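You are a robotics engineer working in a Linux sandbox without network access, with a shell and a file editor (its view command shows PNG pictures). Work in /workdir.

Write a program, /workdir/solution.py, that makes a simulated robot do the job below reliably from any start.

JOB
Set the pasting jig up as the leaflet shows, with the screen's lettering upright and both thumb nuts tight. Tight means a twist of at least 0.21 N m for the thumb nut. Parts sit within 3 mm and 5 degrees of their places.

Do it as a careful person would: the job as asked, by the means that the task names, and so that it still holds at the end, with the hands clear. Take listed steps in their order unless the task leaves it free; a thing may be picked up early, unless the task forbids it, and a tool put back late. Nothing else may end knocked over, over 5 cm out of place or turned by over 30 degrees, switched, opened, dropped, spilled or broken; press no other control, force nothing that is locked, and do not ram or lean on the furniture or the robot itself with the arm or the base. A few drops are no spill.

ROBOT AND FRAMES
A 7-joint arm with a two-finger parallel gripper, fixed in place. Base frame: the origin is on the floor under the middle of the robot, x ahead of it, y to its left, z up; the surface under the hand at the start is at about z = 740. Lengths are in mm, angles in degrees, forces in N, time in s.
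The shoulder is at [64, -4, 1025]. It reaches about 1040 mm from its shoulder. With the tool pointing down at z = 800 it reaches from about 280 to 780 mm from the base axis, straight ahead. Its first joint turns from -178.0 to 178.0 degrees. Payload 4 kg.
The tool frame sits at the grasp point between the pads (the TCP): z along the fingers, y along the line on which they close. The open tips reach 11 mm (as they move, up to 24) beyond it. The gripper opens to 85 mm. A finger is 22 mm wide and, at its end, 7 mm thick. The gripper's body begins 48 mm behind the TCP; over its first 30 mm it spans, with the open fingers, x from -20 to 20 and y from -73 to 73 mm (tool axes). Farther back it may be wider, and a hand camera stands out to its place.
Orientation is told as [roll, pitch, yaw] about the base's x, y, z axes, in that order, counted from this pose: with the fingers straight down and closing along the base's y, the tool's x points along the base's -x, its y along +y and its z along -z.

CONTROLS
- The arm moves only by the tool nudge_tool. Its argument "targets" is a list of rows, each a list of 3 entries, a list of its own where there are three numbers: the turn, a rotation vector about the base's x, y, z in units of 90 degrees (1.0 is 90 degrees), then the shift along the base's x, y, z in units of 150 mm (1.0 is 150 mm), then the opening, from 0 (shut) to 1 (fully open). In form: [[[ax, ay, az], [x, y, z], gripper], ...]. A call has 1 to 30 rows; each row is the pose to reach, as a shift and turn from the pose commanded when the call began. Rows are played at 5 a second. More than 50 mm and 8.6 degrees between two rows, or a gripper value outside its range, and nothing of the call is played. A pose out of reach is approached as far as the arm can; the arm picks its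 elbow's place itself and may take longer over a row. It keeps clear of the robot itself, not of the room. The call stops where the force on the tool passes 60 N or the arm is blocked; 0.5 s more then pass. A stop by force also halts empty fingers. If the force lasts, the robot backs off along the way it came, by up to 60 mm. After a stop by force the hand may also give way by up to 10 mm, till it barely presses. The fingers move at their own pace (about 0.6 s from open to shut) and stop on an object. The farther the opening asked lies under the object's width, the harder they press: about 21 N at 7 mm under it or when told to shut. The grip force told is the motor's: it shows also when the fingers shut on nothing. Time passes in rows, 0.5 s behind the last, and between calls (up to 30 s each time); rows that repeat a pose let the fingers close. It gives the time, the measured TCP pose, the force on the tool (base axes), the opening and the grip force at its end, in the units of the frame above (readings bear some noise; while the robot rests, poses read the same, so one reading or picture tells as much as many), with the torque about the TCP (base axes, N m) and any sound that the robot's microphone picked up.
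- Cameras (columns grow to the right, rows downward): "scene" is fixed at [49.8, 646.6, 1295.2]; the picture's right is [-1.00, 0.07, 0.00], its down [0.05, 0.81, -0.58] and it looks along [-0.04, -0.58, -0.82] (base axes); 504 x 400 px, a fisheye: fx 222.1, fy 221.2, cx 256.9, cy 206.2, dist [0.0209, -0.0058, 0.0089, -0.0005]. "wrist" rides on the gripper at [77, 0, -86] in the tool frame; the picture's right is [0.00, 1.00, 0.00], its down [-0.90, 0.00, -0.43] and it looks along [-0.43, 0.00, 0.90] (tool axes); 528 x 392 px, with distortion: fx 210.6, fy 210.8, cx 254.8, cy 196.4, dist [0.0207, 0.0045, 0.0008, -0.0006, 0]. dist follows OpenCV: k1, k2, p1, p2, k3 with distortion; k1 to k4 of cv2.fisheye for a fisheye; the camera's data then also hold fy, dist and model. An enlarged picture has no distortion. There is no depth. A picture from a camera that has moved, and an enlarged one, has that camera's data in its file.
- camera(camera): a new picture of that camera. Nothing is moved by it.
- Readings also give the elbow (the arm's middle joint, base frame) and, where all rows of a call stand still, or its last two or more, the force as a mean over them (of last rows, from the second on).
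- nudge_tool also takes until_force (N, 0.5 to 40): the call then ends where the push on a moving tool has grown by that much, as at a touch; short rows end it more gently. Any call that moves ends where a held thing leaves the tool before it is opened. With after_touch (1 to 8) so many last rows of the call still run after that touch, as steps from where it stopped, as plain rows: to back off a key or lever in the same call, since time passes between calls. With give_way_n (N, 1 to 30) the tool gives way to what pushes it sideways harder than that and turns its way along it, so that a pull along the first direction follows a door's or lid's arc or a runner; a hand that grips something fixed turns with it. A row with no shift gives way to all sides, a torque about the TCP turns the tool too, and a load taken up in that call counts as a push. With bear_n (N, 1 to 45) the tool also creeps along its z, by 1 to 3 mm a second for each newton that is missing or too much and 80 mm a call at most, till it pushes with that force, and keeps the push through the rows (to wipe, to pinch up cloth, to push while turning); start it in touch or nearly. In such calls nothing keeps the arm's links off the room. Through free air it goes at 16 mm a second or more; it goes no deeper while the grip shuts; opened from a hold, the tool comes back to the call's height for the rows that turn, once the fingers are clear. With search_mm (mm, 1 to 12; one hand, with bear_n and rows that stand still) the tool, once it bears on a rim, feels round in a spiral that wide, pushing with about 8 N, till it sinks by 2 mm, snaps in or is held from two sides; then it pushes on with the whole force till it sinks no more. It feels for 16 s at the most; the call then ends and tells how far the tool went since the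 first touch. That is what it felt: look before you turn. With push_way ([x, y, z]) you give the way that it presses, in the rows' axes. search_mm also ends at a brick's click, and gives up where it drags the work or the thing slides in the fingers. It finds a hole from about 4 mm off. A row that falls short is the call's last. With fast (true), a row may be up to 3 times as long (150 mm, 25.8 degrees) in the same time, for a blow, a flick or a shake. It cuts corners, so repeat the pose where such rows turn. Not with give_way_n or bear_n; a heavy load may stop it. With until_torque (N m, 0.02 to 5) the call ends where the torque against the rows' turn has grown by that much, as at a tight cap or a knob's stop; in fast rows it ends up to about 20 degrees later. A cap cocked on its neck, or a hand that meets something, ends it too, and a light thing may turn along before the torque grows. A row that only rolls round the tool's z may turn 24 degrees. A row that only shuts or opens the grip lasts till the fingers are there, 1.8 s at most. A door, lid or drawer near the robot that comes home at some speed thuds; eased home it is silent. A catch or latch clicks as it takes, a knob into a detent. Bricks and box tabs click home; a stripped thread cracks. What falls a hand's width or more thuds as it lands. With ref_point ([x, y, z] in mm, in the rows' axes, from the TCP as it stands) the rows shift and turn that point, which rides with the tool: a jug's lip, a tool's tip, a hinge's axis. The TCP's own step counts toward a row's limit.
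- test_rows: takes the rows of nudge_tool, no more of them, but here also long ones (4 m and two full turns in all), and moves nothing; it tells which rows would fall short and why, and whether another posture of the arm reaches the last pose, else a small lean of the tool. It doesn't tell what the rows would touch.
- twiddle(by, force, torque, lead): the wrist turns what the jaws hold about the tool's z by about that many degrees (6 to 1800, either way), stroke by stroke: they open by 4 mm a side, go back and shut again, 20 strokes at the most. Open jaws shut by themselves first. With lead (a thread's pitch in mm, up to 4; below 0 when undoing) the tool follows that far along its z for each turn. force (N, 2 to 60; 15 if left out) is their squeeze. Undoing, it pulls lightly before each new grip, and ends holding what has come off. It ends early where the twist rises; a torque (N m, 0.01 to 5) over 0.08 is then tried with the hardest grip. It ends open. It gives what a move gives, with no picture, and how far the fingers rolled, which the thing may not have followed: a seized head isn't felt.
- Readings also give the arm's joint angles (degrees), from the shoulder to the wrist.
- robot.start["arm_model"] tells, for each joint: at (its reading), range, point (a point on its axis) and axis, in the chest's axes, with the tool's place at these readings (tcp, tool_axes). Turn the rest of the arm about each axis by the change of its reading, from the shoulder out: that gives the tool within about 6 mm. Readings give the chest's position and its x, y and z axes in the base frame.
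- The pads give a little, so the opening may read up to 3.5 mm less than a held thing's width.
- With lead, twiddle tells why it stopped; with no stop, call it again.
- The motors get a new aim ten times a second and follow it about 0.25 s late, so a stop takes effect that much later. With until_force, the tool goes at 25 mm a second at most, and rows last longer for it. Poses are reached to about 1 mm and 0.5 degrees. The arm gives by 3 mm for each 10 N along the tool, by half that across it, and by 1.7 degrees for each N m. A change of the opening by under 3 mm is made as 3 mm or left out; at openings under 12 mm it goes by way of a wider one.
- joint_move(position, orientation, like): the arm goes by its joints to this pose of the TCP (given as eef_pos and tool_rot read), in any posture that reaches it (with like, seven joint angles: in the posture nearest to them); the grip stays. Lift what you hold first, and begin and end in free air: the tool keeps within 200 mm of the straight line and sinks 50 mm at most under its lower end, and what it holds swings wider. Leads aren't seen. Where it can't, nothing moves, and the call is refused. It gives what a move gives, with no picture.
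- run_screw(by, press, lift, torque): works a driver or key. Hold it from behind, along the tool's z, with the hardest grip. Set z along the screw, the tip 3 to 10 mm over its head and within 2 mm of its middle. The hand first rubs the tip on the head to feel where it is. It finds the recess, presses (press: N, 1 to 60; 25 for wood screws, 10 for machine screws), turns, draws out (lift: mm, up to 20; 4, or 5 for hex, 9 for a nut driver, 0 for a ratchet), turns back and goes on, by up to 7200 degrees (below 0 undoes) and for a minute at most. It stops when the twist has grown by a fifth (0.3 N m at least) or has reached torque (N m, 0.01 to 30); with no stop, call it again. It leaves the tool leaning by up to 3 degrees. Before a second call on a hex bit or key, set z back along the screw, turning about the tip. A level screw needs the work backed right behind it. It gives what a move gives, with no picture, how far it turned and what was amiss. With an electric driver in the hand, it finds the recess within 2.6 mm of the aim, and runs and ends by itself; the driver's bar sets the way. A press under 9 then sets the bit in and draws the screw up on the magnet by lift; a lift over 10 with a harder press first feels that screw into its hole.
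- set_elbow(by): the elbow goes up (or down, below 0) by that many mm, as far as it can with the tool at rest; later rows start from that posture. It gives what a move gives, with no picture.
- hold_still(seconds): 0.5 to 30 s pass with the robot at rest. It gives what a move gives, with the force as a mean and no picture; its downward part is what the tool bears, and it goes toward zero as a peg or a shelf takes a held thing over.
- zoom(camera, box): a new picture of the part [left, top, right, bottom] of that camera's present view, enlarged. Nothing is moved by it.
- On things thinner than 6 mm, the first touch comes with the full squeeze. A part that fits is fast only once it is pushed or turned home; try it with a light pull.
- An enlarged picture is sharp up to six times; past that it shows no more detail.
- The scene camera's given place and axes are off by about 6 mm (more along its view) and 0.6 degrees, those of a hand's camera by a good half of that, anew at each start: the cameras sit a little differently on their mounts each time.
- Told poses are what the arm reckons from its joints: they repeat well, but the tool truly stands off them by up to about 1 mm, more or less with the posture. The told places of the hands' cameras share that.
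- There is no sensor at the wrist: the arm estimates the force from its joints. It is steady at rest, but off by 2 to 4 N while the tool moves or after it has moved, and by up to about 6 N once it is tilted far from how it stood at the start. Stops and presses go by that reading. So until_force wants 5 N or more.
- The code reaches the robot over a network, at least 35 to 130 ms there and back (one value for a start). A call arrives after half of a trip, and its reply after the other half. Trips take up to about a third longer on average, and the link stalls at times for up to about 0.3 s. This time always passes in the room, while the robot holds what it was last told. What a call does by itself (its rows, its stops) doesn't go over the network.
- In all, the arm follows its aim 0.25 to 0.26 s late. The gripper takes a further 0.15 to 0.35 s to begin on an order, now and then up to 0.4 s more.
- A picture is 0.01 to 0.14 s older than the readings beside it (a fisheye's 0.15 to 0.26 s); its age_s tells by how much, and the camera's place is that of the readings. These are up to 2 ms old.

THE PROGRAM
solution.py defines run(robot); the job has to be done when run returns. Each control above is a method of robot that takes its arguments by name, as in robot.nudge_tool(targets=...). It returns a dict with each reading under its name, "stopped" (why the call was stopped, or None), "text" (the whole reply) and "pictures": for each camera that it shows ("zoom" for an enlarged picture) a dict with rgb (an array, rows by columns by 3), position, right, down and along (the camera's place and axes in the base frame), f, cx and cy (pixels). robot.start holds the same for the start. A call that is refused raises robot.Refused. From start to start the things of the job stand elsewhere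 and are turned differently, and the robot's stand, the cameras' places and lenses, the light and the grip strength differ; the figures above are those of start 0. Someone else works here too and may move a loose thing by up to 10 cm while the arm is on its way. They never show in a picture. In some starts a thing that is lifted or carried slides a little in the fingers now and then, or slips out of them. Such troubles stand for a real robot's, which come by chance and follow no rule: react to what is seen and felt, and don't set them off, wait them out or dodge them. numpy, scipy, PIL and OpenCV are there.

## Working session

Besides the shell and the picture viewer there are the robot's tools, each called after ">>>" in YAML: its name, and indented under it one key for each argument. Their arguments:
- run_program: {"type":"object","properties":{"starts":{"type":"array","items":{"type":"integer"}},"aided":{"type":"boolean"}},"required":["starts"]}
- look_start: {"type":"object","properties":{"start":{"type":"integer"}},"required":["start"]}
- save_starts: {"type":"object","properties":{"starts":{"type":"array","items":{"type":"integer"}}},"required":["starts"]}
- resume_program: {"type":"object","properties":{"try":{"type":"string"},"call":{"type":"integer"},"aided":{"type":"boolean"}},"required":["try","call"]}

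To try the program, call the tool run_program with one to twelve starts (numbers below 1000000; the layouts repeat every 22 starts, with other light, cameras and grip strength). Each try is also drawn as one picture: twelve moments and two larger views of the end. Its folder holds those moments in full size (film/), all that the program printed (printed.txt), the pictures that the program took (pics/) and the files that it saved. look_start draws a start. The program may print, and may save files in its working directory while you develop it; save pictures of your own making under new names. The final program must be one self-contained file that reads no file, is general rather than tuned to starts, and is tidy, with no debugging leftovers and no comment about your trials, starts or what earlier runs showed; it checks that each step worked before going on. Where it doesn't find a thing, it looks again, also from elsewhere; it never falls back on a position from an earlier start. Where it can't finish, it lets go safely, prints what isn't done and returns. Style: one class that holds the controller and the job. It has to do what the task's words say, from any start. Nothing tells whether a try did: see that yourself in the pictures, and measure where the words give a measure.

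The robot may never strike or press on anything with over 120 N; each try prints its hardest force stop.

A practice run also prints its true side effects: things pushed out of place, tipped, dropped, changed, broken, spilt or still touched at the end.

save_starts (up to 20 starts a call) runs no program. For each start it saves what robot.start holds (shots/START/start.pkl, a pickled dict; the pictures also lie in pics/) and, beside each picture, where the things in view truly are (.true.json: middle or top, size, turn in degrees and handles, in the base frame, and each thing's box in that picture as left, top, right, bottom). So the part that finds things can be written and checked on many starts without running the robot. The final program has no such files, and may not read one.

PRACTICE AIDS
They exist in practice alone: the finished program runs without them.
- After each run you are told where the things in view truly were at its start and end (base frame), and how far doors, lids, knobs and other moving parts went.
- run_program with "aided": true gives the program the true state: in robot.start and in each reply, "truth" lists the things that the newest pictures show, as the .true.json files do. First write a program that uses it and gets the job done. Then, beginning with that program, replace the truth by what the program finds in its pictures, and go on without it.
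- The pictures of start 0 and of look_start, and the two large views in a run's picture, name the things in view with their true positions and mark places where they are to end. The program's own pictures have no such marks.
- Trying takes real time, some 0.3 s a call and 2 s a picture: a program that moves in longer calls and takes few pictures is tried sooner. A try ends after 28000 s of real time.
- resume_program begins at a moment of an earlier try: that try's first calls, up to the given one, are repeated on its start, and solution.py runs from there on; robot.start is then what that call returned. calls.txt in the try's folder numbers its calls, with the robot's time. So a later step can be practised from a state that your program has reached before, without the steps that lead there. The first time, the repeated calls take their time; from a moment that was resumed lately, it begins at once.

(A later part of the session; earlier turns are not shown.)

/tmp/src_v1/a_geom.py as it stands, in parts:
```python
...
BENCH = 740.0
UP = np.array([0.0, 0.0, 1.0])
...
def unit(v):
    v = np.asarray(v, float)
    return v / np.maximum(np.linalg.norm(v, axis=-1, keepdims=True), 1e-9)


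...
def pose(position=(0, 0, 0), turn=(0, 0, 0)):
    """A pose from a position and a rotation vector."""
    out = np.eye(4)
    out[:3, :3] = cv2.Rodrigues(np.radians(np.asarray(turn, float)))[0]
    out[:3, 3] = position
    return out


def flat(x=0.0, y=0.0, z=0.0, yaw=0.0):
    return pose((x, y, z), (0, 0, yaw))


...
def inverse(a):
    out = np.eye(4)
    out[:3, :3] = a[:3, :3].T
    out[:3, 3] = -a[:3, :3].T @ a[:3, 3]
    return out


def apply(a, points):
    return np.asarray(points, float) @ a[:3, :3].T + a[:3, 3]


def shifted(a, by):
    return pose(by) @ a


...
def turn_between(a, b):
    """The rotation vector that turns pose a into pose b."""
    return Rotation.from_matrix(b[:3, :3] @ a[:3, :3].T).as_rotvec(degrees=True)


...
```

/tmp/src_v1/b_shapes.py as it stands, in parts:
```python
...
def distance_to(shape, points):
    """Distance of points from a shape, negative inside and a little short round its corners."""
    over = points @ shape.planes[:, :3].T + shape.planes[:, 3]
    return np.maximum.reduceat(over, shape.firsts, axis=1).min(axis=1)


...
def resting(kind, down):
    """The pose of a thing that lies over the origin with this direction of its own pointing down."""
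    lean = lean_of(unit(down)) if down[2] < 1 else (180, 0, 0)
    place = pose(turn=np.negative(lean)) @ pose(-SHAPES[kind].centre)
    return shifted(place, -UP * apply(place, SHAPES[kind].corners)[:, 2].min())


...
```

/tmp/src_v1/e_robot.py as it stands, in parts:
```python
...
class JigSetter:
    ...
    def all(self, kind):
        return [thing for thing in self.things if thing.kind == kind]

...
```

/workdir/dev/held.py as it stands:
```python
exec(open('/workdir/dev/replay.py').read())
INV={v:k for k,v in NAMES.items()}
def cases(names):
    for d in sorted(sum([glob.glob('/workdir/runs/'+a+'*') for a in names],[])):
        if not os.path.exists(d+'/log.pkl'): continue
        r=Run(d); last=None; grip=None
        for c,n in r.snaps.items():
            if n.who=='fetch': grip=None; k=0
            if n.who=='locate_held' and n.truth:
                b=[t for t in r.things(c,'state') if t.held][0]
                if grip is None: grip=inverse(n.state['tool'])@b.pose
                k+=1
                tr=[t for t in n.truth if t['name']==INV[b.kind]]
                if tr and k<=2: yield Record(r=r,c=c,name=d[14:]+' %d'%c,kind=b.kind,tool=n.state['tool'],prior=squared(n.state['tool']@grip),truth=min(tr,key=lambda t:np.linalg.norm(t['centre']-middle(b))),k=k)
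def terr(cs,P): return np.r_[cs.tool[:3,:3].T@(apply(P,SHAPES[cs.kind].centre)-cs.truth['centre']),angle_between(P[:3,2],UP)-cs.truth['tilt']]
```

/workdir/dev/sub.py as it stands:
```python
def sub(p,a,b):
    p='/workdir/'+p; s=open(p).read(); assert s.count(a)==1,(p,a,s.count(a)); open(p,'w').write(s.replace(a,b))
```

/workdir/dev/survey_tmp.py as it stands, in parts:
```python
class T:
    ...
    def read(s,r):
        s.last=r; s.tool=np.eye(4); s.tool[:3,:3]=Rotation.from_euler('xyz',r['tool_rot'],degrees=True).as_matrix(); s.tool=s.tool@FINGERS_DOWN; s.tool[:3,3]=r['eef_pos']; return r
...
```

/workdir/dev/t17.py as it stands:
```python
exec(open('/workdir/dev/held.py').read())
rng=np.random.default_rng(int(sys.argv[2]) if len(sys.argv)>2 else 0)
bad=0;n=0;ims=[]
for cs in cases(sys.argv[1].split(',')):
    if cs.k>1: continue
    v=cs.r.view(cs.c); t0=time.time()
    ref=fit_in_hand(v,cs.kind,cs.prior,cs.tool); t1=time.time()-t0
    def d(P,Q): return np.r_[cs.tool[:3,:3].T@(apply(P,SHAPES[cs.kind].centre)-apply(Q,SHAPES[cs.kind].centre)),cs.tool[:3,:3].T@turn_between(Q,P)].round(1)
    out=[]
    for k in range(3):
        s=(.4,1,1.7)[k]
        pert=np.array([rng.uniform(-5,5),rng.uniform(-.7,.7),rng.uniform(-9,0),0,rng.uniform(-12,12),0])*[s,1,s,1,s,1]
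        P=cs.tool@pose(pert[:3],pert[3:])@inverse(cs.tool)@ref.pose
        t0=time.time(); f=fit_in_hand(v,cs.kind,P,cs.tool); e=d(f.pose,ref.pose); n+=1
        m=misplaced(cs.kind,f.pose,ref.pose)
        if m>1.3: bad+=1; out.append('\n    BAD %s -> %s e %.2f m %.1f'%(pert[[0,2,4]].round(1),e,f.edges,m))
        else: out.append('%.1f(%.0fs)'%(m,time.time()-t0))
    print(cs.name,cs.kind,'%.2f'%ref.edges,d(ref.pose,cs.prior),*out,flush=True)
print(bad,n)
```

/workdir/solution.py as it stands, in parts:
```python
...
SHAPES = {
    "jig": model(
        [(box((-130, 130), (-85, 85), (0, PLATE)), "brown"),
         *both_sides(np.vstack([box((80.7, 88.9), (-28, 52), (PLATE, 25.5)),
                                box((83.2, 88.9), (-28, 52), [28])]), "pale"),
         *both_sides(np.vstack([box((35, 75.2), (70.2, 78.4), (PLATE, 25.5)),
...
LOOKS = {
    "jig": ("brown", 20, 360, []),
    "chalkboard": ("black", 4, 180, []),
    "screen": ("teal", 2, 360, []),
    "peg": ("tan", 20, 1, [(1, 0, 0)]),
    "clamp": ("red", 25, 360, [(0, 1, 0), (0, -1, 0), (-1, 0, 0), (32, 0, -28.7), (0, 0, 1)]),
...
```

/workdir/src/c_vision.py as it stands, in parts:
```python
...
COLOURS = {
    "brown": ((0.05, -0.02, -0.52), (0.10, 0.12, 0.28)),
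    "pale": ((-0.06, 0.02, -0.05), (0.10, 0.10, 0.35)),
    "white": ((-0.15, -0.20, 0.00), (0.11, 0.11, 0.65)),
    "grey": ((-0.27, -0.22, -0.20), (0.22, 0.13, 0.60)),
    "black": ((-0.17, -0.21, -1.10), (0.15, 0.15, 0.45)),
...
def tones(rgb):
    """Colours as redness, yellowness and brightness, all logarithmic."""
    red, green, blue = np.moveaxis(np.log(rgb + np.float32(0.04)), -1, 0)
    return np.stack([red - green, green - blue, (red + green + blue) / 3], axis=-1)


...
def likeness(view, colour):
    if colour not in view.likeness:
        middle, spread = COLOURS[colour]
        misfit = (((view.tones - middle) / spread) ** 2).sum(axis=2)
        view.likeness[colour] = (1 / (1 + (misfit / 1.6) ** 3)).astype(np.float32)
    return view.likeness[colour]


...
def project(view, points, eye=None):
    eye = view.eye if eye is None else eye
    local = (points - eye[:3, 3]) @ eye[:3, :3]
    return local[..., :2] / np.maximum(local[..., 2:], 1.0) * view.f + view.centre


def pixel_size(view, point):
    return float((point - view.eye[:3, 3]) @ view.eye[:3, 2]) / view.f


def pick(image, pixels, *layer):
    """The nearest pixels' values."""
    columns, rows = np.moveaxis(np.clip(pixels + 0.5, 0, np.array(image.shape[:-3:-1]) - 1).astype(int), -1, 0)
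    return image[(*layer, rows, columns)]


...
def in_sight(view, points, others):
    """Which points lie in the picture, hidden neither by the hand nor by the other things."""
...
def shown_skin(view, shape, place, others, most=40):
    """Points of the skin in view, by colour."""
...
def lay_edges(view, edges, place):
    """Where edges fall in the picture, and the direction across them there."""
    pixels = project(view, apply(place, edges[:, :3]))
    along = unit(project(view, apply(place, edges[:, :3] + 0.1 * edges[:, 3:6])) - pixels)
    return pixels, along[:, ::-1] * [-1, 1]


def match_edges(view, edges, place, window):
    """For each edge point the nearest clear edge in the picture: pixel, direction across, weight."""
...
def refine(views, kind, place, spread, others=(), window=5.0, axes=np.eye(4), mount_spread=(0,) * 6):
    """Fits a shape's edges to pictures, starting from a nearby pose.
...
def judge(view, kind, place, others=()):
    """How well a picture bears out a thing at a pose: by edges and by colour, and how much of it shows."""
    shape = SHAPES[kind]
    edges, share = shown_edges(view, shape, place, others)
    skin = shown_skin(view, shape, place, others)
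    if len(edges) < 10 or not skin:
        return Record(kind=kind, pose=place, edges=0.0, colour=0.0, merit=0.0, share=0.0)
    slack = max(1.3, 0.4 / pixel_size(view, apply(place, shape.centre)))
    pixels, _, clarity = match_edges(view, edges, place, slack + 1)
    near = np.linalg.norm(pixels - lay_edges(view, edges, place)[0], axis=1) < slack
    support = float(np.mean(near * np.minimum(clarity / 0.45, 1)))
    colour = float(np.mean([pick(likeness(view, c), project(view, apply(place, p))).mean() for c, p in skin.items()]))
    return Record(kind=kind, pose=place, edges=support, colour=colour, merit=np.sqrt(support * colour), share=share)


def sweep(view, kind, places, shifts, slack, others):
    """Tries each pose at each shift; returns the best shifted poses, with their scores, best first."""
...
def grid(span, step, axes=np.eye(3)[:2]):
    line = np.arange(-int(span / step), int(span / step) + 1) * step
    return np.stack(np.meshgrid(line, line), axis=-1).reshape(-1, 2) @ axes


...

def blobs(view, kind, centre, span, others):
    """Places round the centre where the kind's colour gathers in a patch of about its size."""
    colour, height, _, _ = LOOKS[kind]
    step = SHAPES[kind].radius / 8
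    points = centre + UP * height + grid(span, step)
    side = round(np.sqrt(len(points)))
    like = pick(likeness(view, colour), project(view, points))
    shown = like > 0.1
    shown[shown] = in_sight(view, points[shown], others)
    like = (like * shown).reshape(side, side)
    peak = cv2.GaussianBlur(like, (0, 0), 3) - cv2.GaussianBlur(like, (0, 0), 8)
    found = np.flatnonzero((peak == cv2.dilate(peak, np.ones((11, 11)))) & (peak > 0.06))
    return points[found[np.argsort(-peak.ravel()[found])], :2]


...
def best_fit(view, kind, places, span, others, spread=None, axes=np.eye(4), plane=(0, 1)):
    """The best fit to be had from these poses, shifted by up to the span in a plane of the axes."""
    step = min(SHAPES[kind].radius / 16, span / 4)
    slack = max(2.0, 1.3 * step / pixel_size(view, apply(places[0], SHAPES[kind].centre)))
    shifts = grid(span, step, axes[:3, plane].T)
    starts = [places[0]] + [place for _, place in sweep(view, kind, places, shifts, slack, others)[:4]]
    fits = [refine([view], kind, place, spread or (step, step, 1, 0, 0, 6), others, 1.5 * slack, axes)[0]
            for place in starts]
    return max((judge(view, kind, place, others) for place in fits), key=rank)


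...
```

View /workdir/view/t.png

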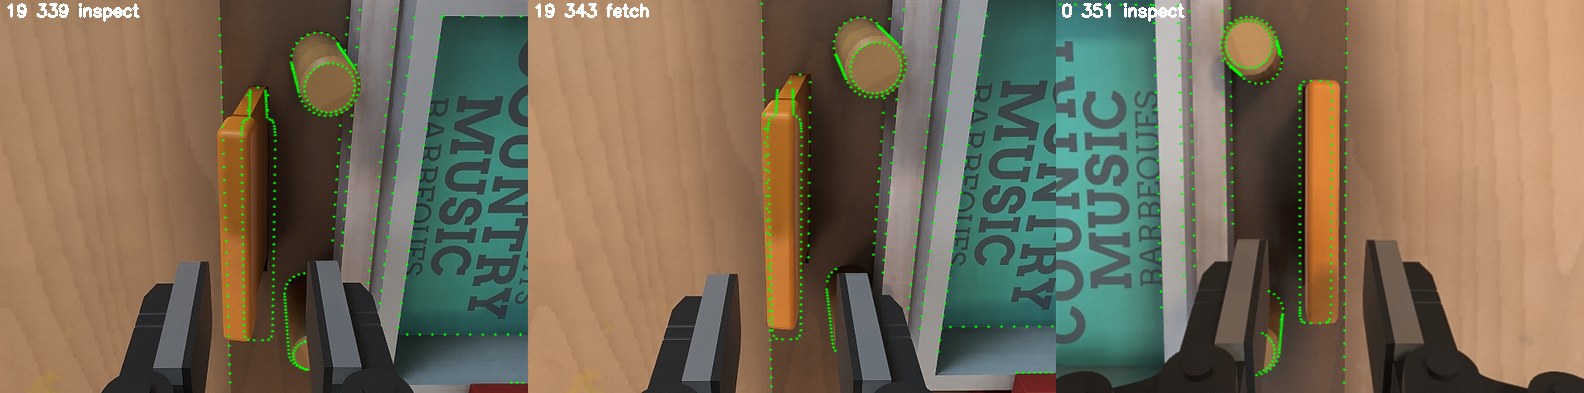

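```bash
cd /workdir && export OMP_NUM_THREADS=1 && python3 - <<'EOF'
s=open('src/c_vision.py').read()
i=s.index('def blobs(')
s=s[:i]+'''def blobs(views, kind, centres, span, others):
    """Points near any of the centres, at its height, where all pictures show the kind's colour gathered."""
    found = []
    for centre in centres:
        points = centre + grid(span, SHAPES[kind].radius / 8)
        like = np.array([pick(likeness(view, LOOKS[kind][0]), project(view, points)) for view in views])
        for view, row in zip(views, like):
            row[row < 0.1] = 0
            row[row > 0] *= in_sight(view, points[row > 0], others)
        like = (like.sum(axis=0) ** 2 / len(views) ** 2).reshape(round(np.sqrt(len(points))), -1) ** (len(views) ** 0 * (0.5 if len(views) == 1 else 1))
        peak = cv2.GaussianBlur(like, (0, 0), 3) - cv2.GaussianBlur(like, (0, 0), 8)
        tops = np.flatnonzero((peak == cv2.dilate(peak, np.ones((11, 11)))) & (peak > 0.06))
        found += zip(peak.ravel()[tops], points[tops])
    distinct = []
    for _, point in sorted(found, key=lambda blob: -blob[0]):
        if all(np.linalg.norm((point - other)[:2]) > 0.6 * SHAPES[kind].radius for other in distinct):
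            distinct.append(point)
    return distinct


def rank(thing):
    return thing.edges * thing.merit * thing.share ** 0.3


def best_fit(view, kind, places, span, others, spread=None, axes=np.eye(4), plane=(0, 1), tries=4):
    """The best fit to be had from these poses, shifted by up to the span in a plane of the axes."""
    step = min(SHAPES[kind].radius / 16, span / 4)
    slack = max(2.0, 1.3 * step / pixel_size(view, apply(places[0], SHAPES[kind].centre)))
    shifts = grid(span, step, axes[:3, plane].T)
    starts = [places[0]] + [place for _, place in sweep(view, kind, places, shifts, slack, others)[:tries]]
    fits = [refine([view], kind, place, spread or (step, step, 1, 0, 0, 6), others, 1.5 * slack, axes)[0]
            for place in starts]
    return max((judge(view, kind, place, others) for place in fits), key=rank)


def spins(kind, place):
    """The pose, and for a nut also those in between which its flats repeat."""
    return [place @ flat(yaw=yaw) for yaw in ((0, 9, -9, 18) if kind == "nut" else (0,))]


def fit_in_hand(view, kind, place, tool):
    """Fits a held thing, which may have slid along the pads or swung about the line between them."""
    spin = 6.0 if kind == "nut" else 0.5
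    loose = (3, 1.2, 4, 1, 5, spin)
    fit = best_fit(view, kind, spins(kind, place), 3, (), (1, 1.2, 0.7, 0.7, 0.7, spin), tool)
    for swing, span in ((0, 0), (12, 12), (44, 24)):
        start = fit.pose
        if span:
            if fit.edges > 0.88:
                break
            swung = [tool @ pose(turn=(0, by, 0)) @ inverse(tool) @ place for by in range(-swing, swing + 1, 4)]
            start = best_fit(view, kind, swung, span, (), loose, tool, (0, 2), tries=10).pose
        for window in (9.0, 5.0):
            start = refine([view], kind, start, loose, (), window, tool)[0]
        slid = judge(view, kind, start)
        fit = slid if slid.edges > fit.edges + 0.03 else fit
    return fit


def right_way_round(view, screen, others):
    """The screen's pose, turned about if the red bead above its lettering lies on the other side."""
    places, redness = [screen, screen @ flat(yaw=180)], []
    for place in places:
        points = shown_skin(view, SHAPES["screen"], place, others).get("paste")
        redness.append((COLOURS["paste"][0][0] + COLOURS["teal"][0][0]) / 2 if points is None else
                       np.median(pick(view.tones[..., 0], project(view, apply(place, points)))))
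    return places[int(np.argmax(redness))]


def detect(view, kind, centre, span, others, fallen=False):
    """What may be things of a kind that rest at the centre's height and within the span of it."""
    _, height, period, sides = LOOKS[kind]
    rests = [(resting(kind, -UP), period)] + [(resting(kind, side), 360) for side in sides if fallen]
    return [best_fit(view, kind, [flat(x, y, centre[2], yaw) @ rest for rest, turn in rests for yaw in range(0, turn, 9)],
                     0.55 * SHAPES[kind].radius, others)
            for x, y, _ in blobs([view], kind, [centre + UP * height], span, others)[:12]]


def middle(thing):
    return apply(thing.pose, SHAPES[thing.kind].centre)


def gap_to(things, points):
    """The distance of each point from the nearest of the things or the bench."""
    return np.min([points[:, 2] - BENCH,
                   *(distance_to(SHAPES[t.kind], apply(inverse(t.pose), points)) for t in things)], axis=0)


def fits_among(thing, others):
    """Whether a thing rests on something and takes up no room that another one fills."""
    shape = SHAPES[thing.kind]
    body = apply(thing.pose, np.vstack([shape.corners, *(points[:100] for points in shape.skin.values())]))
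    footprint = body * [1, 1, 0] + UP * (body[:, 2].min() + 1)
    return (-4 < gap_to(others, body).min() < 7
            and all(np.mean(distance_to(SHAPES[t.kind], apply(inverse(t.pose), footprint)) < 0) < 0.1 for t in others))


def verdict(views, kind, place, others):
    """How well several pictures bear out a thing at a pose; close and open views count most."""
    verdicts = [judge(view, kind, refine([view], kind, place, (1, 1, 1, 0, 0, 0), others, 3.0)[0], others)
                for view in views]
    weights = [1e-12 + v.share ** 2 / pixel_size(view, place[:3, 3]) ** 2 for view, v in zip(views, verdicts)]
    edges, colour = np.average([(v.edges, v.colour) for v in verdicts], axis=0, weights=weights)
    return Record(kind=kind, pose=place, edges=edges, colour=colour, merit=np.sqrt(edges * colour),
                  share=max(v.share for v in verdicts))


def convincing(found):
    """The finds that are sure enough, one for each place, the most certain first."""
    distinct = []
    for thing in sorted(found, key=lambda thing: -thing.merit * thing.edges ** 2):
        if thing.edges > 0.68 and thing.colour > 0.3 and thing.share > 0.3 and all(
                np.linalg.norm(middle(thing) - middle(t)) > SHAPES[t.kind].radius * 0.7 for t in distinct):
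            distinct.append(thing)
    return distinct


def identify(views, kind, centre, span, others, fallen=False):
    """Things of a kind that rest flat at the centre's height and that all the pictures agree on."""
    guesses = [guess for view in views for guess in detect(view, kind, centre, span, others, fallen)
               if guess.edges > 0.55 and guess.colour > 0.2 and guess.share > 0.25]
    found = []
    for guess in sorted(guesses, key=lambda thing: -thing.merit * thing.edges * thing.share):
        if fits_among(guess, others) and all(np.linalg.norm(middle(guess) - middle(t)) > 5 for t in found):
            place = refine(views, kind, guess.pose, (4, 4, 1, 0, 0, 3), others, 4.0)[0]
            found.append(verdict(views, kind, place, others))
    return convincing(found)


def attitudes(kind):
    """Poses with the thing's middle at the origin that cover all the ways in which it can be turned."""
    period, out = LOOKS[kind][2], []
    for tilt in range(0, 91 if kind == "peg" else 181, 15):
        count = max(1, round(np.sin(np.radians(tilt)) * period / 15))
        for spin, yaw in itertools.product(np.arange(count) * period / count, range(0, 360 if tilt % 180 else period, 15)):
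            out.append(flat(yaw=yaw) @ pose(turn=(tilt, 0, 0)) @ flat(yaw=spin) @ pose(-SHAPES[kind].centre))
    return out


def identify_leaning(views, kind, centre, span, others):
    """Things of a kind at any slant and height round the centre, from pictures taken well apart."""
    radius, found = SHAPES[kind].radius, []
    for point in blobs(views, kind, [centre + UP * z for z in range(5, 75, 8)], span, others)[:3]:
        first, *rest = sorted(views, key=lambda view: -in_sight(view, point + grid(radius, radius / 3), others).sum())
        slack = max(2.0, radius / 8 / pixel_size(first, point))
        starts = sweep(first, kind, [shifted(place, point) for place in attitudes(kind)],
                       grid(0.6 * radius, radius / 10, first.eye[:3, :2].T), slack, others)[:60]
        depths = np.outer(np.linspace(-0.8, 0.8, 17) * min(radius, 40), unit(point - first.eye[:3, 3]))
        for view in rest:
            for _, place in sweep(view, kind, [place for _, place in starts], depths, slack, others)[:6]:
                for window in (2.5 * slack, 4.0):
                    place = refine(views, kind, place, (5, 5, 5, 10, 10, 10), others, window)[0]
                if apply(place, SHAPES[kind].corners)[:, 2].min() > BENCH - 3:
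                    found.append(verdict(views, kind, place, others))
    return convincing(found)
'''
s=s.replace('''        like = (like.sum(axis=0) ** 2 / len(views) ** 2).reshape(round(np.sqrt(len(points))), -1) ** (len(views) ** 0 * (0.5 if len(views) == 1 else 1))
''','''        like = (like.mean(axis=0) ** min(len(views), 2)).reshape(round(np.sqrt(len(points))), -1)
''')
open('src/c_vision.py','w').write(s)
EOF
(python3 dev/t17.py 021_start21,021_start3 > /tmp/a.txt &  python3 dev/t17.py 021_start0,021_start19 > /tmp/b.txt; wait); cat /tmp/a.txt /tmp/b.txt | grep -B1 -E "BAD|squeegee|^[0-9]+ [0-9]+$" | grep -v "^--"
```

```text
021_start21 156 clamp 0.86 [0.8 1.3 3.1 0.6 5.8 0.5] 
    BAD [-1.7 -0.8 -2.5] -> [-1.   0.3 -1.1 -0.4 -2.6 -0.3] e 1.00 m 2.5 
    BAD [ 3.8 -6.  -8.4] -> [-1.   0.3 -1.1 -0.4 -2.6 -0.4] e 1.00 m 2.5 
    BAD [ -0.8 -11.8 -18.3] -> [-1.   0.3 -1.1 -0.4 -2.6 -0.4] e 1.00 m 2.5
021_start21 280 nut 0.99 [ -0.2   0.8   0.3   0.2  -0.3 -10.8] 0.1(0s) 0.0(0s) 0.0(0s)
021_start21 344 squeegee 0.98 [-0.5  1.3 -0.3  0.6 -1.3 -0.3] 0.1(0s) 
    BAD [-0.2 -1.8 10.2] -> [ 1.9 -0.1  4.2  0.2  6.7  0. ] e 0.90 m 9.8 0.1(0s)
021_start3 167 clamp 1.00 [-1.  -1.4  0.1  0.1  0.   0.7] 0.1(0s) 
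    BAD [-1.8 -1.1  7.5] -> [ 0.6 -0.1 -1.6 -0.2 -1.   0.1] e 0.96 m 2.3 0.1(0s)
021_start3 264 nut 0.95 [ 0.6 -0.8  0.6 -0.1 -0.3  0.3] 0.1(0s) 0.0(0s) 0.0(0s)
021_start3 330 squeegee 0.96 [ 0.9 -1.3  0.1 -0.7  0.4  0.4] 0.5(0s) 0.1(0s) 0.1(0s)
5 57
021_start0 282 nut 0.92 [-0.8  1.6  0.6  0.1 -0.3  0.2] 0.1(0s) 0.0(0s) 0.0(0s)
021_start0 340 squeegee 0.99 [ 1.1  1.  -0.4  1.   0.6  0.5] 0.2(0s) 
    BAD [-0.2 -1.8 10.2] -> [ 0.4 -0.3 -0.3  0.9  1.3  0.5] e 0.90 m 1.7 0.2(0s)
021_start0 362 squeegee 0.97 [-0.2  1.2 -0.8  0.7 -1.4  0.3] 0.2(0s) 0.2(0s) 0.2(0s)
021_start19 56 peg 0.90 [ 0.7  1.3 -0.4  2.1  0.2  0.2] 
    BAD [ 1.2 -2.6 -0.8] -> [ 1.   0.2 -1.7  0.2 -0.4  0.1] e 0.97 m 2.1 0.2(0s) 0.1(0s)
021_start19 139 clamp 0.98 [-1.   0.1 -0.   0.4  0.1 -0.4] 
    BAD [ 1.5 -2.4  4.8] -> [ 1.   0.1 -1.2 -0.1  1.7 -0.1] e 0.98 m 2.1 0.8(0s) 0.8(0s)
021_start19 267 nut 0.92 [-1.   2.1 -0.8  0.4  0.1 -0.5] 0.1(0s) 0.0(0s) 0.0(0s)
021_start19 328 squeegee 0.92 [-3.8  0.2 -0.4  0.2 -1.1 -0.1] 1.0(0s) 
    BAD [  4.2  -8.3 -10.3] -> [ 0.5 -0.1 -1.5  0.1 -0.4  0.2] e 0.89 m 1.9 0.5(0s)
021_start19 370 squeegee 0.80 [ 3.   1.6 -0.2 -2.1 -5.9 -0.3] 
    BAD [ 0.7 -1.  -0.4] -> [ 0.5  0.7 11.3 -1.9  9.  -0.3] e 0.87 m 17.7 
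    BAD [ 0.1 -8.2  1.9] -> [ 0.5  0.7 11.3 -1.9  9.  -0.3] e 0.87 m 17.7 
    BAD [-5.1 -7.8 19.9] -> [ 0.5  0.7 11.3 -1.9  9.  -0.3] e 0.87 m 17.7
7 60
```

```bash
cd /workdir && export OMP_NUM_THREADS=1 && python3 - <<'EOF'
s=open('src/c_vision.py').read()
i=s.index('def fit_in_hand('); j=s.index('def right_way_round(')
s=s[:i]+'''def fit_in_hand(view, kind, place, tool):
    """Fits a held thing, which may have slid along the pads or swung about the line between them."""
    spin = 6.0 if kind == "nut" else 0.5
    step = min(SHAPES[kind].radius / 30, 2.0)
    slack = max(2.0, 1.3 * step / pixel_size(view, apply(place, SHAPES[kind].centre)))
    fit = best_fit(view, kind, spins(kind, place), 3, (), (1, 1.2, 0.7, 0.7, 0.7, spin), tool)
    for enough, swing, span in ((0.96, 12, 12), (0.85, 45, 24)):
        if fit.edges < enough:
            swung = [tool @ pose(turn=(0, by, 0)) @ inverse(tool) @ place for by in range(-swing, swing + 1, 3)]
            starts = sweep(view, kind, swung, grid(span, step, tool[:3, (0, 2)].T), slack, ())[:9]
            slid = []
            for start in [fit.pose] + [start for _, start in starts]:
                for window in (9.0, 5.0):
                    start = refine([view], kind, start, (3, 1.2, 4, 1, 5, spin), (), window, tool)[0]
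                slid.append(judge(view, kind, start))
            fit = max([fit, *slid], key=lambda thing: thing.edges + 0.03 * (thing is fit)
                      - 0.002 * np.linalg.norm(turn_between(place, thing.pose) @ tool[:3, 1]))
    return fit


'''+s[j:]
s=s.replace(", plane=(0, 1), tries=4):","):").replace("shifts = grid(span, step, axes[:3, plane].T)","shifts = grid(span, step, axes[:3, :2].T)").replace("others)[:tries]]","others)[:4]]").replace("shifted by up to the span in a plane of the axes","shifted by up to the span along x and y of the axes")
open('src/c_vision.py','w').write(s)
EOF
(python3 dev/t17.py 021_start21,021_start3 > /tmp/a.txt &  python3 dev/t17.py 021_start0,021_start19 > /tmp/b.txt; wait); cat /tmp/a.txt /tmp/b.txt | grep -B1 -E "BAD|squeegee|^[0-9]+ [0-9]+$" | grep -v "^--"
```

```text
021_start21 280 nut 0.99 [ -0.2   0.8   0.3   0.2  -0.3 -10.8] 0.1(0s) 0.0(0s) 0.0(0s)
021_start21 344 squeegee 0.98 [-0.5  1.3 -0.3  0.6 -1.3 -0.3] 0.1(0s) 0.1(0s) 
    BAD [-4.  -8.5 17.6] -> [-0.6 -0.   0.1 -0.   1.6  0. ] e 0.92 m 1.7
021_start3 167 clamp 1.00 [-1.  -1.4  0.1  0.1  0.   0.7] 0.1(0s) 
    BAD [-1.8 -1.1  7.5] -> [ 0.2 -0.1 -1.3  0.  -1.2  0.2] e 0.91 m 2.0 0.1(0s)
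021_start3 264 nut 0.95 [ 0.6 -0.8  0.6 -0.1 -0.3  0.3] 0.1(0s) 0.0(0s) 0.0(0s)
021_start3 330 squeegee 0.96 [ 0.9 -1.3  0.1 -0.7  0.4  0.4] 0.5(0s) 0.1(0s) 
    BAD [  6.3  -7.7 -13.7] -> [-4.5 -0.7 -0.2  1.2 -3.1  0.6] e 0.90 m 6.8
3 57
021_start0 282 nut 0.92 [-0.8  1.6  0.6  0.1 -0.3  0.2] 0.1(0s) 0.0(0s) 0.0(0s)
021_start0 340 squeegee 0.99 [ 1.1  1.  -0.4  1.   0.6  0.5] 0.2(0s) 
    BAD [-0.2 -1.8 10.2] -> [-2.8 -0.1  1.5  0.1 -5.1  0.1] e 0.98 m 7.1 
    BAD [-4.  -8.5 17.6] -> [-2.9 -0.1  1.5  0.1 -5.3  0.1] e 0.98 m 7.4
021_start0 362 squeegee 0.97 [-0.2  1.2 -0.8  0.7 -1.4  0.3] 0.2(0s) 0.2(0s) 0.2(0s)
021_start19 56 peg 0.94 [ 1.1  1.2 -1.2  1.8  0.1  0.1] 
    BAD [ 1.2 -2.6 -0.8] -> [ 0.8  0.2 -1.2  0.5 -0.4  0.1] e 0.94 m 1.5 0.4(0s) 0.8(0s)
021_start19 139 clamp 0.98 [-1.   0.1 -0.   0.4  0.1 -0.4] 
    BAD [ 1.5 -2.4  4.8] -> [ 1.   0.1 -1.2 -0.1  1.7 -0.1] e 0.98 m 2.1 0.8(0s) 0.8(0s)
021_start19 267 nut 0.92 [-1.   2.1 -0.8  0.4  0.1 -0.5] 0.1(0s) 0.0(0s) 0.0(0s)
021_start19 328 squeegee 0.92 [-3.8  0.2 -0.4  0.2 -1.1 -0.1] 1.0(0s) 
    BAD [  4.2  -8.3 -10.3] -> [ -5.4  -0.1  -9.7  -1.1 -21.8   0.7] e 0.94 m 28.2 0.5(0s)
021_start19 370 squeegee 0.82 [ 3.2  1.2 -0.4 -2.2 -5.7  0.5] 
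    BAD [ 0.7 -1.  -0.4] -> [ 0.3  1.1 11.4 -1.8  8.9 -1.1] e 0.87 m 17.8 
    BAD [ 0.1 -8.2  1.9] -> [ 0.3  1.1 11.5 -1.8  8.8 -1.1] e 0.87 m 17.8 
    BAD [-5.1 -7.8 19.9] -> [ 0.3  1.1 11.4 -1.8  8.9 -1.1] e 0.87 m 17.7
8 60
```

```bash
cd /workdir && export OMP_NUM_THREADS=1 && cat dev/t5.py dev/t7.py | cut -c1-260; python3 - <<'EOF'
exec(open('/workdir/dev/sub.py').read())
sub('src/c_vision.py','''    pixels, _, clarity = match_edges(view, edges, place, slack + 1)
    near = np.linalg.norm(pixels - lay_edges(view, edges, place)[0], axis=1) < slack
    support = float(np.mean(near * np.minimum(clarity / 0.45, 1)))''','''    pixels, across, clarity = match_edges(view, edges, place, slack + 1)
    near = np.linalg.norm(pixels - lay_edges(view, edges, place)[0], axis=1) < slack
    rarity = ((across @ across.T) ** 2).__pow__(4).sum(axis=1) ** -0.6
    support = float(np.average(near * np.minimum(clarity / 0.45, 1), weights=rarity))''')
EOF
(python3 dev/t17.py 021_start21,021_start3 > /tmp/a.txt &  python3 dev/t17.py 021_start0,021_start19 > /tmp/b.txt; wait); cat /tmp/a.txt /tmp/b.txt | grep -B1 -E "BAD|squeegee|^[0-9]+ [0-9]+$" | grep -v "^--"
```

```text
exec(open('/workdir/dev/data.py').read())
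cal=pickle.load(open('dev/cal.pkl','rb'))
import collections
kinds=sys.argv[1].split(','); idx=eval(sys.argv[2]); fallen=len(sys.argv)>3
R=collections.defaultdict(list); bad=[]
for d in DIRS:
    tr=load_truth(d); M,wood=cal[d]; f=pics(d); J=[T for k,T in tr if k=='jig'][0]; bestq=collections.defaultdict(float)
    for i in idx:
        v=load_view(f[i],M,wood=wood) if i>1 else load_view(f[i])
        for kind in kinds:
            order=['jig','leaflet','chalkboard','screen','holder']
            oth=[Record(kind=k,pose=T) for k,T in tr if k in (order[:order.index(kind)] if kind in order else order)]
            t0=time.time(); c=J[:3,3]+UP*(5 if kind=='squeegee' else 0)
            F=J if J[:3,1]@(J[:3,3]-SHOULDER)>0 else J@flat(yaw=180); ds=detect(v,kind,c,480,oth,fallen) if kind!='leaflet' else [best_fit(v,kind,[F@flat(0,250,0,y) for y in range(-28,29,7)],220,oth)]; R[kind,'t'].append(time.time()-t0)
            for q in ds:
                hit=[j for j,(k,T) in enumerate(tr) if k==kind and np.linalg.norm(apply(q.pose,SHAPES[k].centre)-apply(T,SHAPES[k].centre))<(12 if kind in('jig','leaflet') else 6) and q.pose[2,2]>.9 and (kind=='peg' or abs((turn_between(T,q.pose)[2]+LOOKS.get(
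                R[kind,bool(hit)].append((q.merit,q.edges,q.colour,q.share))
                if hit: bestq[hit[0]]=max(bestq[hit[0]],q.merit*(q.share>.45))
                elif q.share>.45: bad.append((q.merit,d[-3:],i,kind,q.edges,q.colour,q.share,v,q.pose))
    for j,(k,T) in enumerate(tr):
        if k in kinds: R[k,'best'].append((round(float(bestq[j]),2),d[-3:]))
for k in kinds:
    print(k,'time',np.mean(R[k,'t']).round(2),'worst best',sorted(R[k,'best'])[:6])
    for h in (True,False):
        if R[k,h]: print('  ',h,len(R[k,h]),*np.percentile(R[k,h],[2,50,98],axis=0).T)
bad.sort(key=lambda b:-b[0]); ims=[]
for b in bad[:8]:
    print([round(float(x),2) if not isinstance(x,str) else x for x in b[:7]]); ims.append(overlay(b[7],[(b[3],b[8])]))
if ims: sheet(ims,4,'view/t_%s.png'%kinds[0])
exec(open('/workdir/dev/data.py').read())
cal=pickle.load(open('dev/cal.pkl','rb')); part=int(sys.argv[1])
for d in DIRS[part::2]:
    tr=load_truth(d); M,wood=cal[d]; f=pics(d); J=[T for k,T in tr if k=='jig'][0]; t0=time.time()
    vs=[load_view(g,M,wood=wood) for g in f[5:11]]
    known=[Record(kind='jig',pose=J)]
    F=J if J[:3,1]@(J[:3,3]-SHOULDER)>0 else J@flat(yaw=180)
    known.append(best_fit(load_view(f[11],M,wood=wood),'leaflet',[F@flat(0,250,0,y) for y in range(-28,29,7)],220,known))
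    msg=''
    for kind,n in (('screen',1),('chalkboard',1),('squeegee in its holder',1),('clamp',2),('nut',2),('peg',2)):
        ts=identify(vs,kind,J[:3,3],480,known)
        for i,t in enumerate(ts):
            e=min([np.linalg.norm(middle(t)-apply(T,SHAPES[k].centre)) for k,T in tr if k==kind.split()[0]]+[99])
            if i>=n or e>4.5 or t.edges<.85 or t.colour<.5: msg+=' | %s%s e%.1f (%.2f %.2f %.2f)'%('EXTRA ' if i>=n else '',kind,e,t.edges,t.colour,t.share)
        if len(ts)<n: msg+=' | MISSING '+kind
        known+=ts[:n]
        if kind=='squeegee' and ts: known.append(Record(kind='holder',pose=shifted(ts[0].pose,-5*UP)))
    print(d[-3:],round(time.time()-t0),msg,flush=True)
021_start21 280 nut 0.98 [ -0.2   0.8   0.3   0.2  -0.3 -10.8] 0.1(0s) 0.0(0s) 0.0(0s)
021_start21 344 squeegee 0.98 [-0.5  1.3 -0.3  0.6 -1.3 -0.3] 0.1(0s) 0.1(0s) 0.1(0s)
021_start3 167 clamp 1.00 [-1.  -1.4  0.1  0.1  0.   0.7] 0.1(0s) 
    BAD [-1.8 -1.1  7.5] -> [ 0.2 -0.1 -1.3  0.  -1.2  0.2] e 0.89 m 2.0 0.1(0s)
021_start3 264 nut 0.95 [ 0.6 -0.8  0.6 -0.1 -0.3  0.3] 0.1(0s) 0.0(0s) 0.0(0s)
021_start3 330 squeegee 0.97 [ 0.9 -1.3  0.1 -0.7  0.4  0.4] 0.5(0s) 0.1(0s) 
    BAD [  6.3  -7.7 -13.7] -> [ -2.6   0.1  -8.9   0.  -14.3  -0.1] e 0.85 m 20.4
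2 57
021_start0 282 nut 0.92 [-0.8  1.6  0.6  0.1 -0.3  0.2] 0.1(0s) 0.0(0s) 0.0(0s)
021_start0 340 squeegee 0.99 [ 1.1  1.  -0.4  1.   0.6  0.5] 0.1(0s) 
    BAD [-0.2 -1.8 10.2] -> [-2.8 -0.1  1.5  0.1 -5.1  0.1] e 0.99 m 7.1 
    BAD [-4.  -8.5 17.6] -> [-2.9 -0.1  1.5  0.1 -5.3  0.1] e 0.99 m 7.4
021_start0 362 squeegee 0.98 [-0.2  1.2 -0.8  0.7 -1.4  0.3] 0.2(0s) 0.2(0s) 0.2(0s)
021_start19 56 peg 0.95 [ 1.1  1.2 -1.2  1.8  0.1  0.1] 
    BAD [ 1.2 -2.6 -0.8] -> [ 0.8  0.2 -1.2  0.5 -0.4  0.1] e 0.95 m 1.5 0.4(0s) 0.8(0s)
021_start19 139 clamp 0.99 [-1.   0.1 -0.   0.4  0.1 -0.4] 
    BAD [ 1.5 -2.4  4.8] -> [ 1.   0.1 -1.2 -0.1  1.7 -0.1] e 0.99 m 2.1 0.8(0s) 0.8(0s)
021_start19 267 nut 0.91 [-1.   2.1 -0.8  0.4  0.1 -0.5] 0.1(0s) 0.0(0s) 0.0(0s)
021_start19 328 squeegee 0.93 [-3.8  0.2 -0.4  0.2 -1.1 -0.1] 0.4(0s) 0.3(0s) 0.5(0s)
021_start19 370 squeegee 0.83 [ 3.2  1.2 -0.4 -2.2 -5.7  0.5] 0.9(0s) 
    BAD [ 0.1 -8.2  1.9] -> [ 0.5  0.5 -0.5 -0.   0.9 -0.7] e 0.84 m 1.5 
    BAD [-5.1 -7.8 19.9] -> [ 0.3  1.1 11.4 -1.8  8.9 -1.1] e 0.86 m 17.7
6 60
```

```bash
cd /workdir && export OMP_NUM_THREADS=1 && sed -i 's/rarity = ((across @ across.T) \*\* 2).__pow__(4).sum(axis=1) \*\* -0.6/rarity = np.square(np.square(np.square(across @ across.T))).sum(axis=1) ** -0.6/' src/c_vision.py && (python3 dev/t7.py 0 > /tmp/a.txt &  python3 dev/t7.py 1 > /tmp/b.txt; wait); cat /tmp/a.txt /tmp/b.txt | cut -c1-250
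```

```text
100 14  | squeegee in its holder e2.8 (0.84 0.60 1.00) | EXTRA nut e99.0 (0.75 0.36 0.73)
102 14  | peg e2.4 (0.97 0.43 1.00) | EXTRA peg e99.0 (0.75 0.63 0.40)
104 12 
106 14 
108 16 
110 14 
112 14  | squeegee in its holder e3.6 (0.81 0.66 1.00)
114 13  | squeegee in its holder e2.3 (0.79 0.72 1.00) | EXTRA nut e99.0 (0.69 0.39 0.69)
116 13 
118 13  | EXTRA nut e99.0 (0.74 0.37 1.00)
120 14  | EXTRA nut e99.0 (0.69 0.36 0.73)
101 15  | EXTRA nut e99.0 (0.72 0.48 1.00)
103 13  | chalkboard e2.7 (0.82 0.89 1.00)
105 13  | squeegee in its holder e3.6 (0.74 0.78 1.00)
107 14  | squeegee in its holder e2.9 (0.84 0.70 1.00)
109 19  | EXTRA clamp e28.4 (0.68 0.63 1.00) | EXTRA nut e99.0 (0.73 0.54 1.00) | EXTRA nut e99.0 (0.68 0.51 1.00)
111 15  | EXTRA nut e99.0 (0.73 0.40 1.00) | EXTRA nut e99.0 (0.70 0.48 0.79) | EXTRA nut e99.0 (0.69 0.50 0.68)
113 14  | EXTRA nut e99.0 (0.75 0.37 1.00) | EXTRA nut e99.0 (0.70 0.52 1.00) | EXTRA nut e99.0 (0.72 0.42 0.83)
115 15  | squeegee in its holder e2.5 (0.81 0.71 1.00) | EXTRA nut e99.0 (0.68 0.32 1.00) | EXTRA peg e99.0 (0.75 0.45 1.00) | EXTRA peg e99.0 (0.70 0.41 1.00)
117 14  | squeegee in its holder e2.9 (0.81 0.86 1.00) | peg e3.8 (0.93 0.48 1.00) | EXTRA peg e99.0 (0.68 0.41 1.00)
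119 13  | squeegee in its holder e3.5 (0.82 0.77 1.00)
121 14  | squeegee in its holder e2.4 (0.83 0.77 1.00) | EXTRA nut e99.0 (0.75 0.47 1.00)
```

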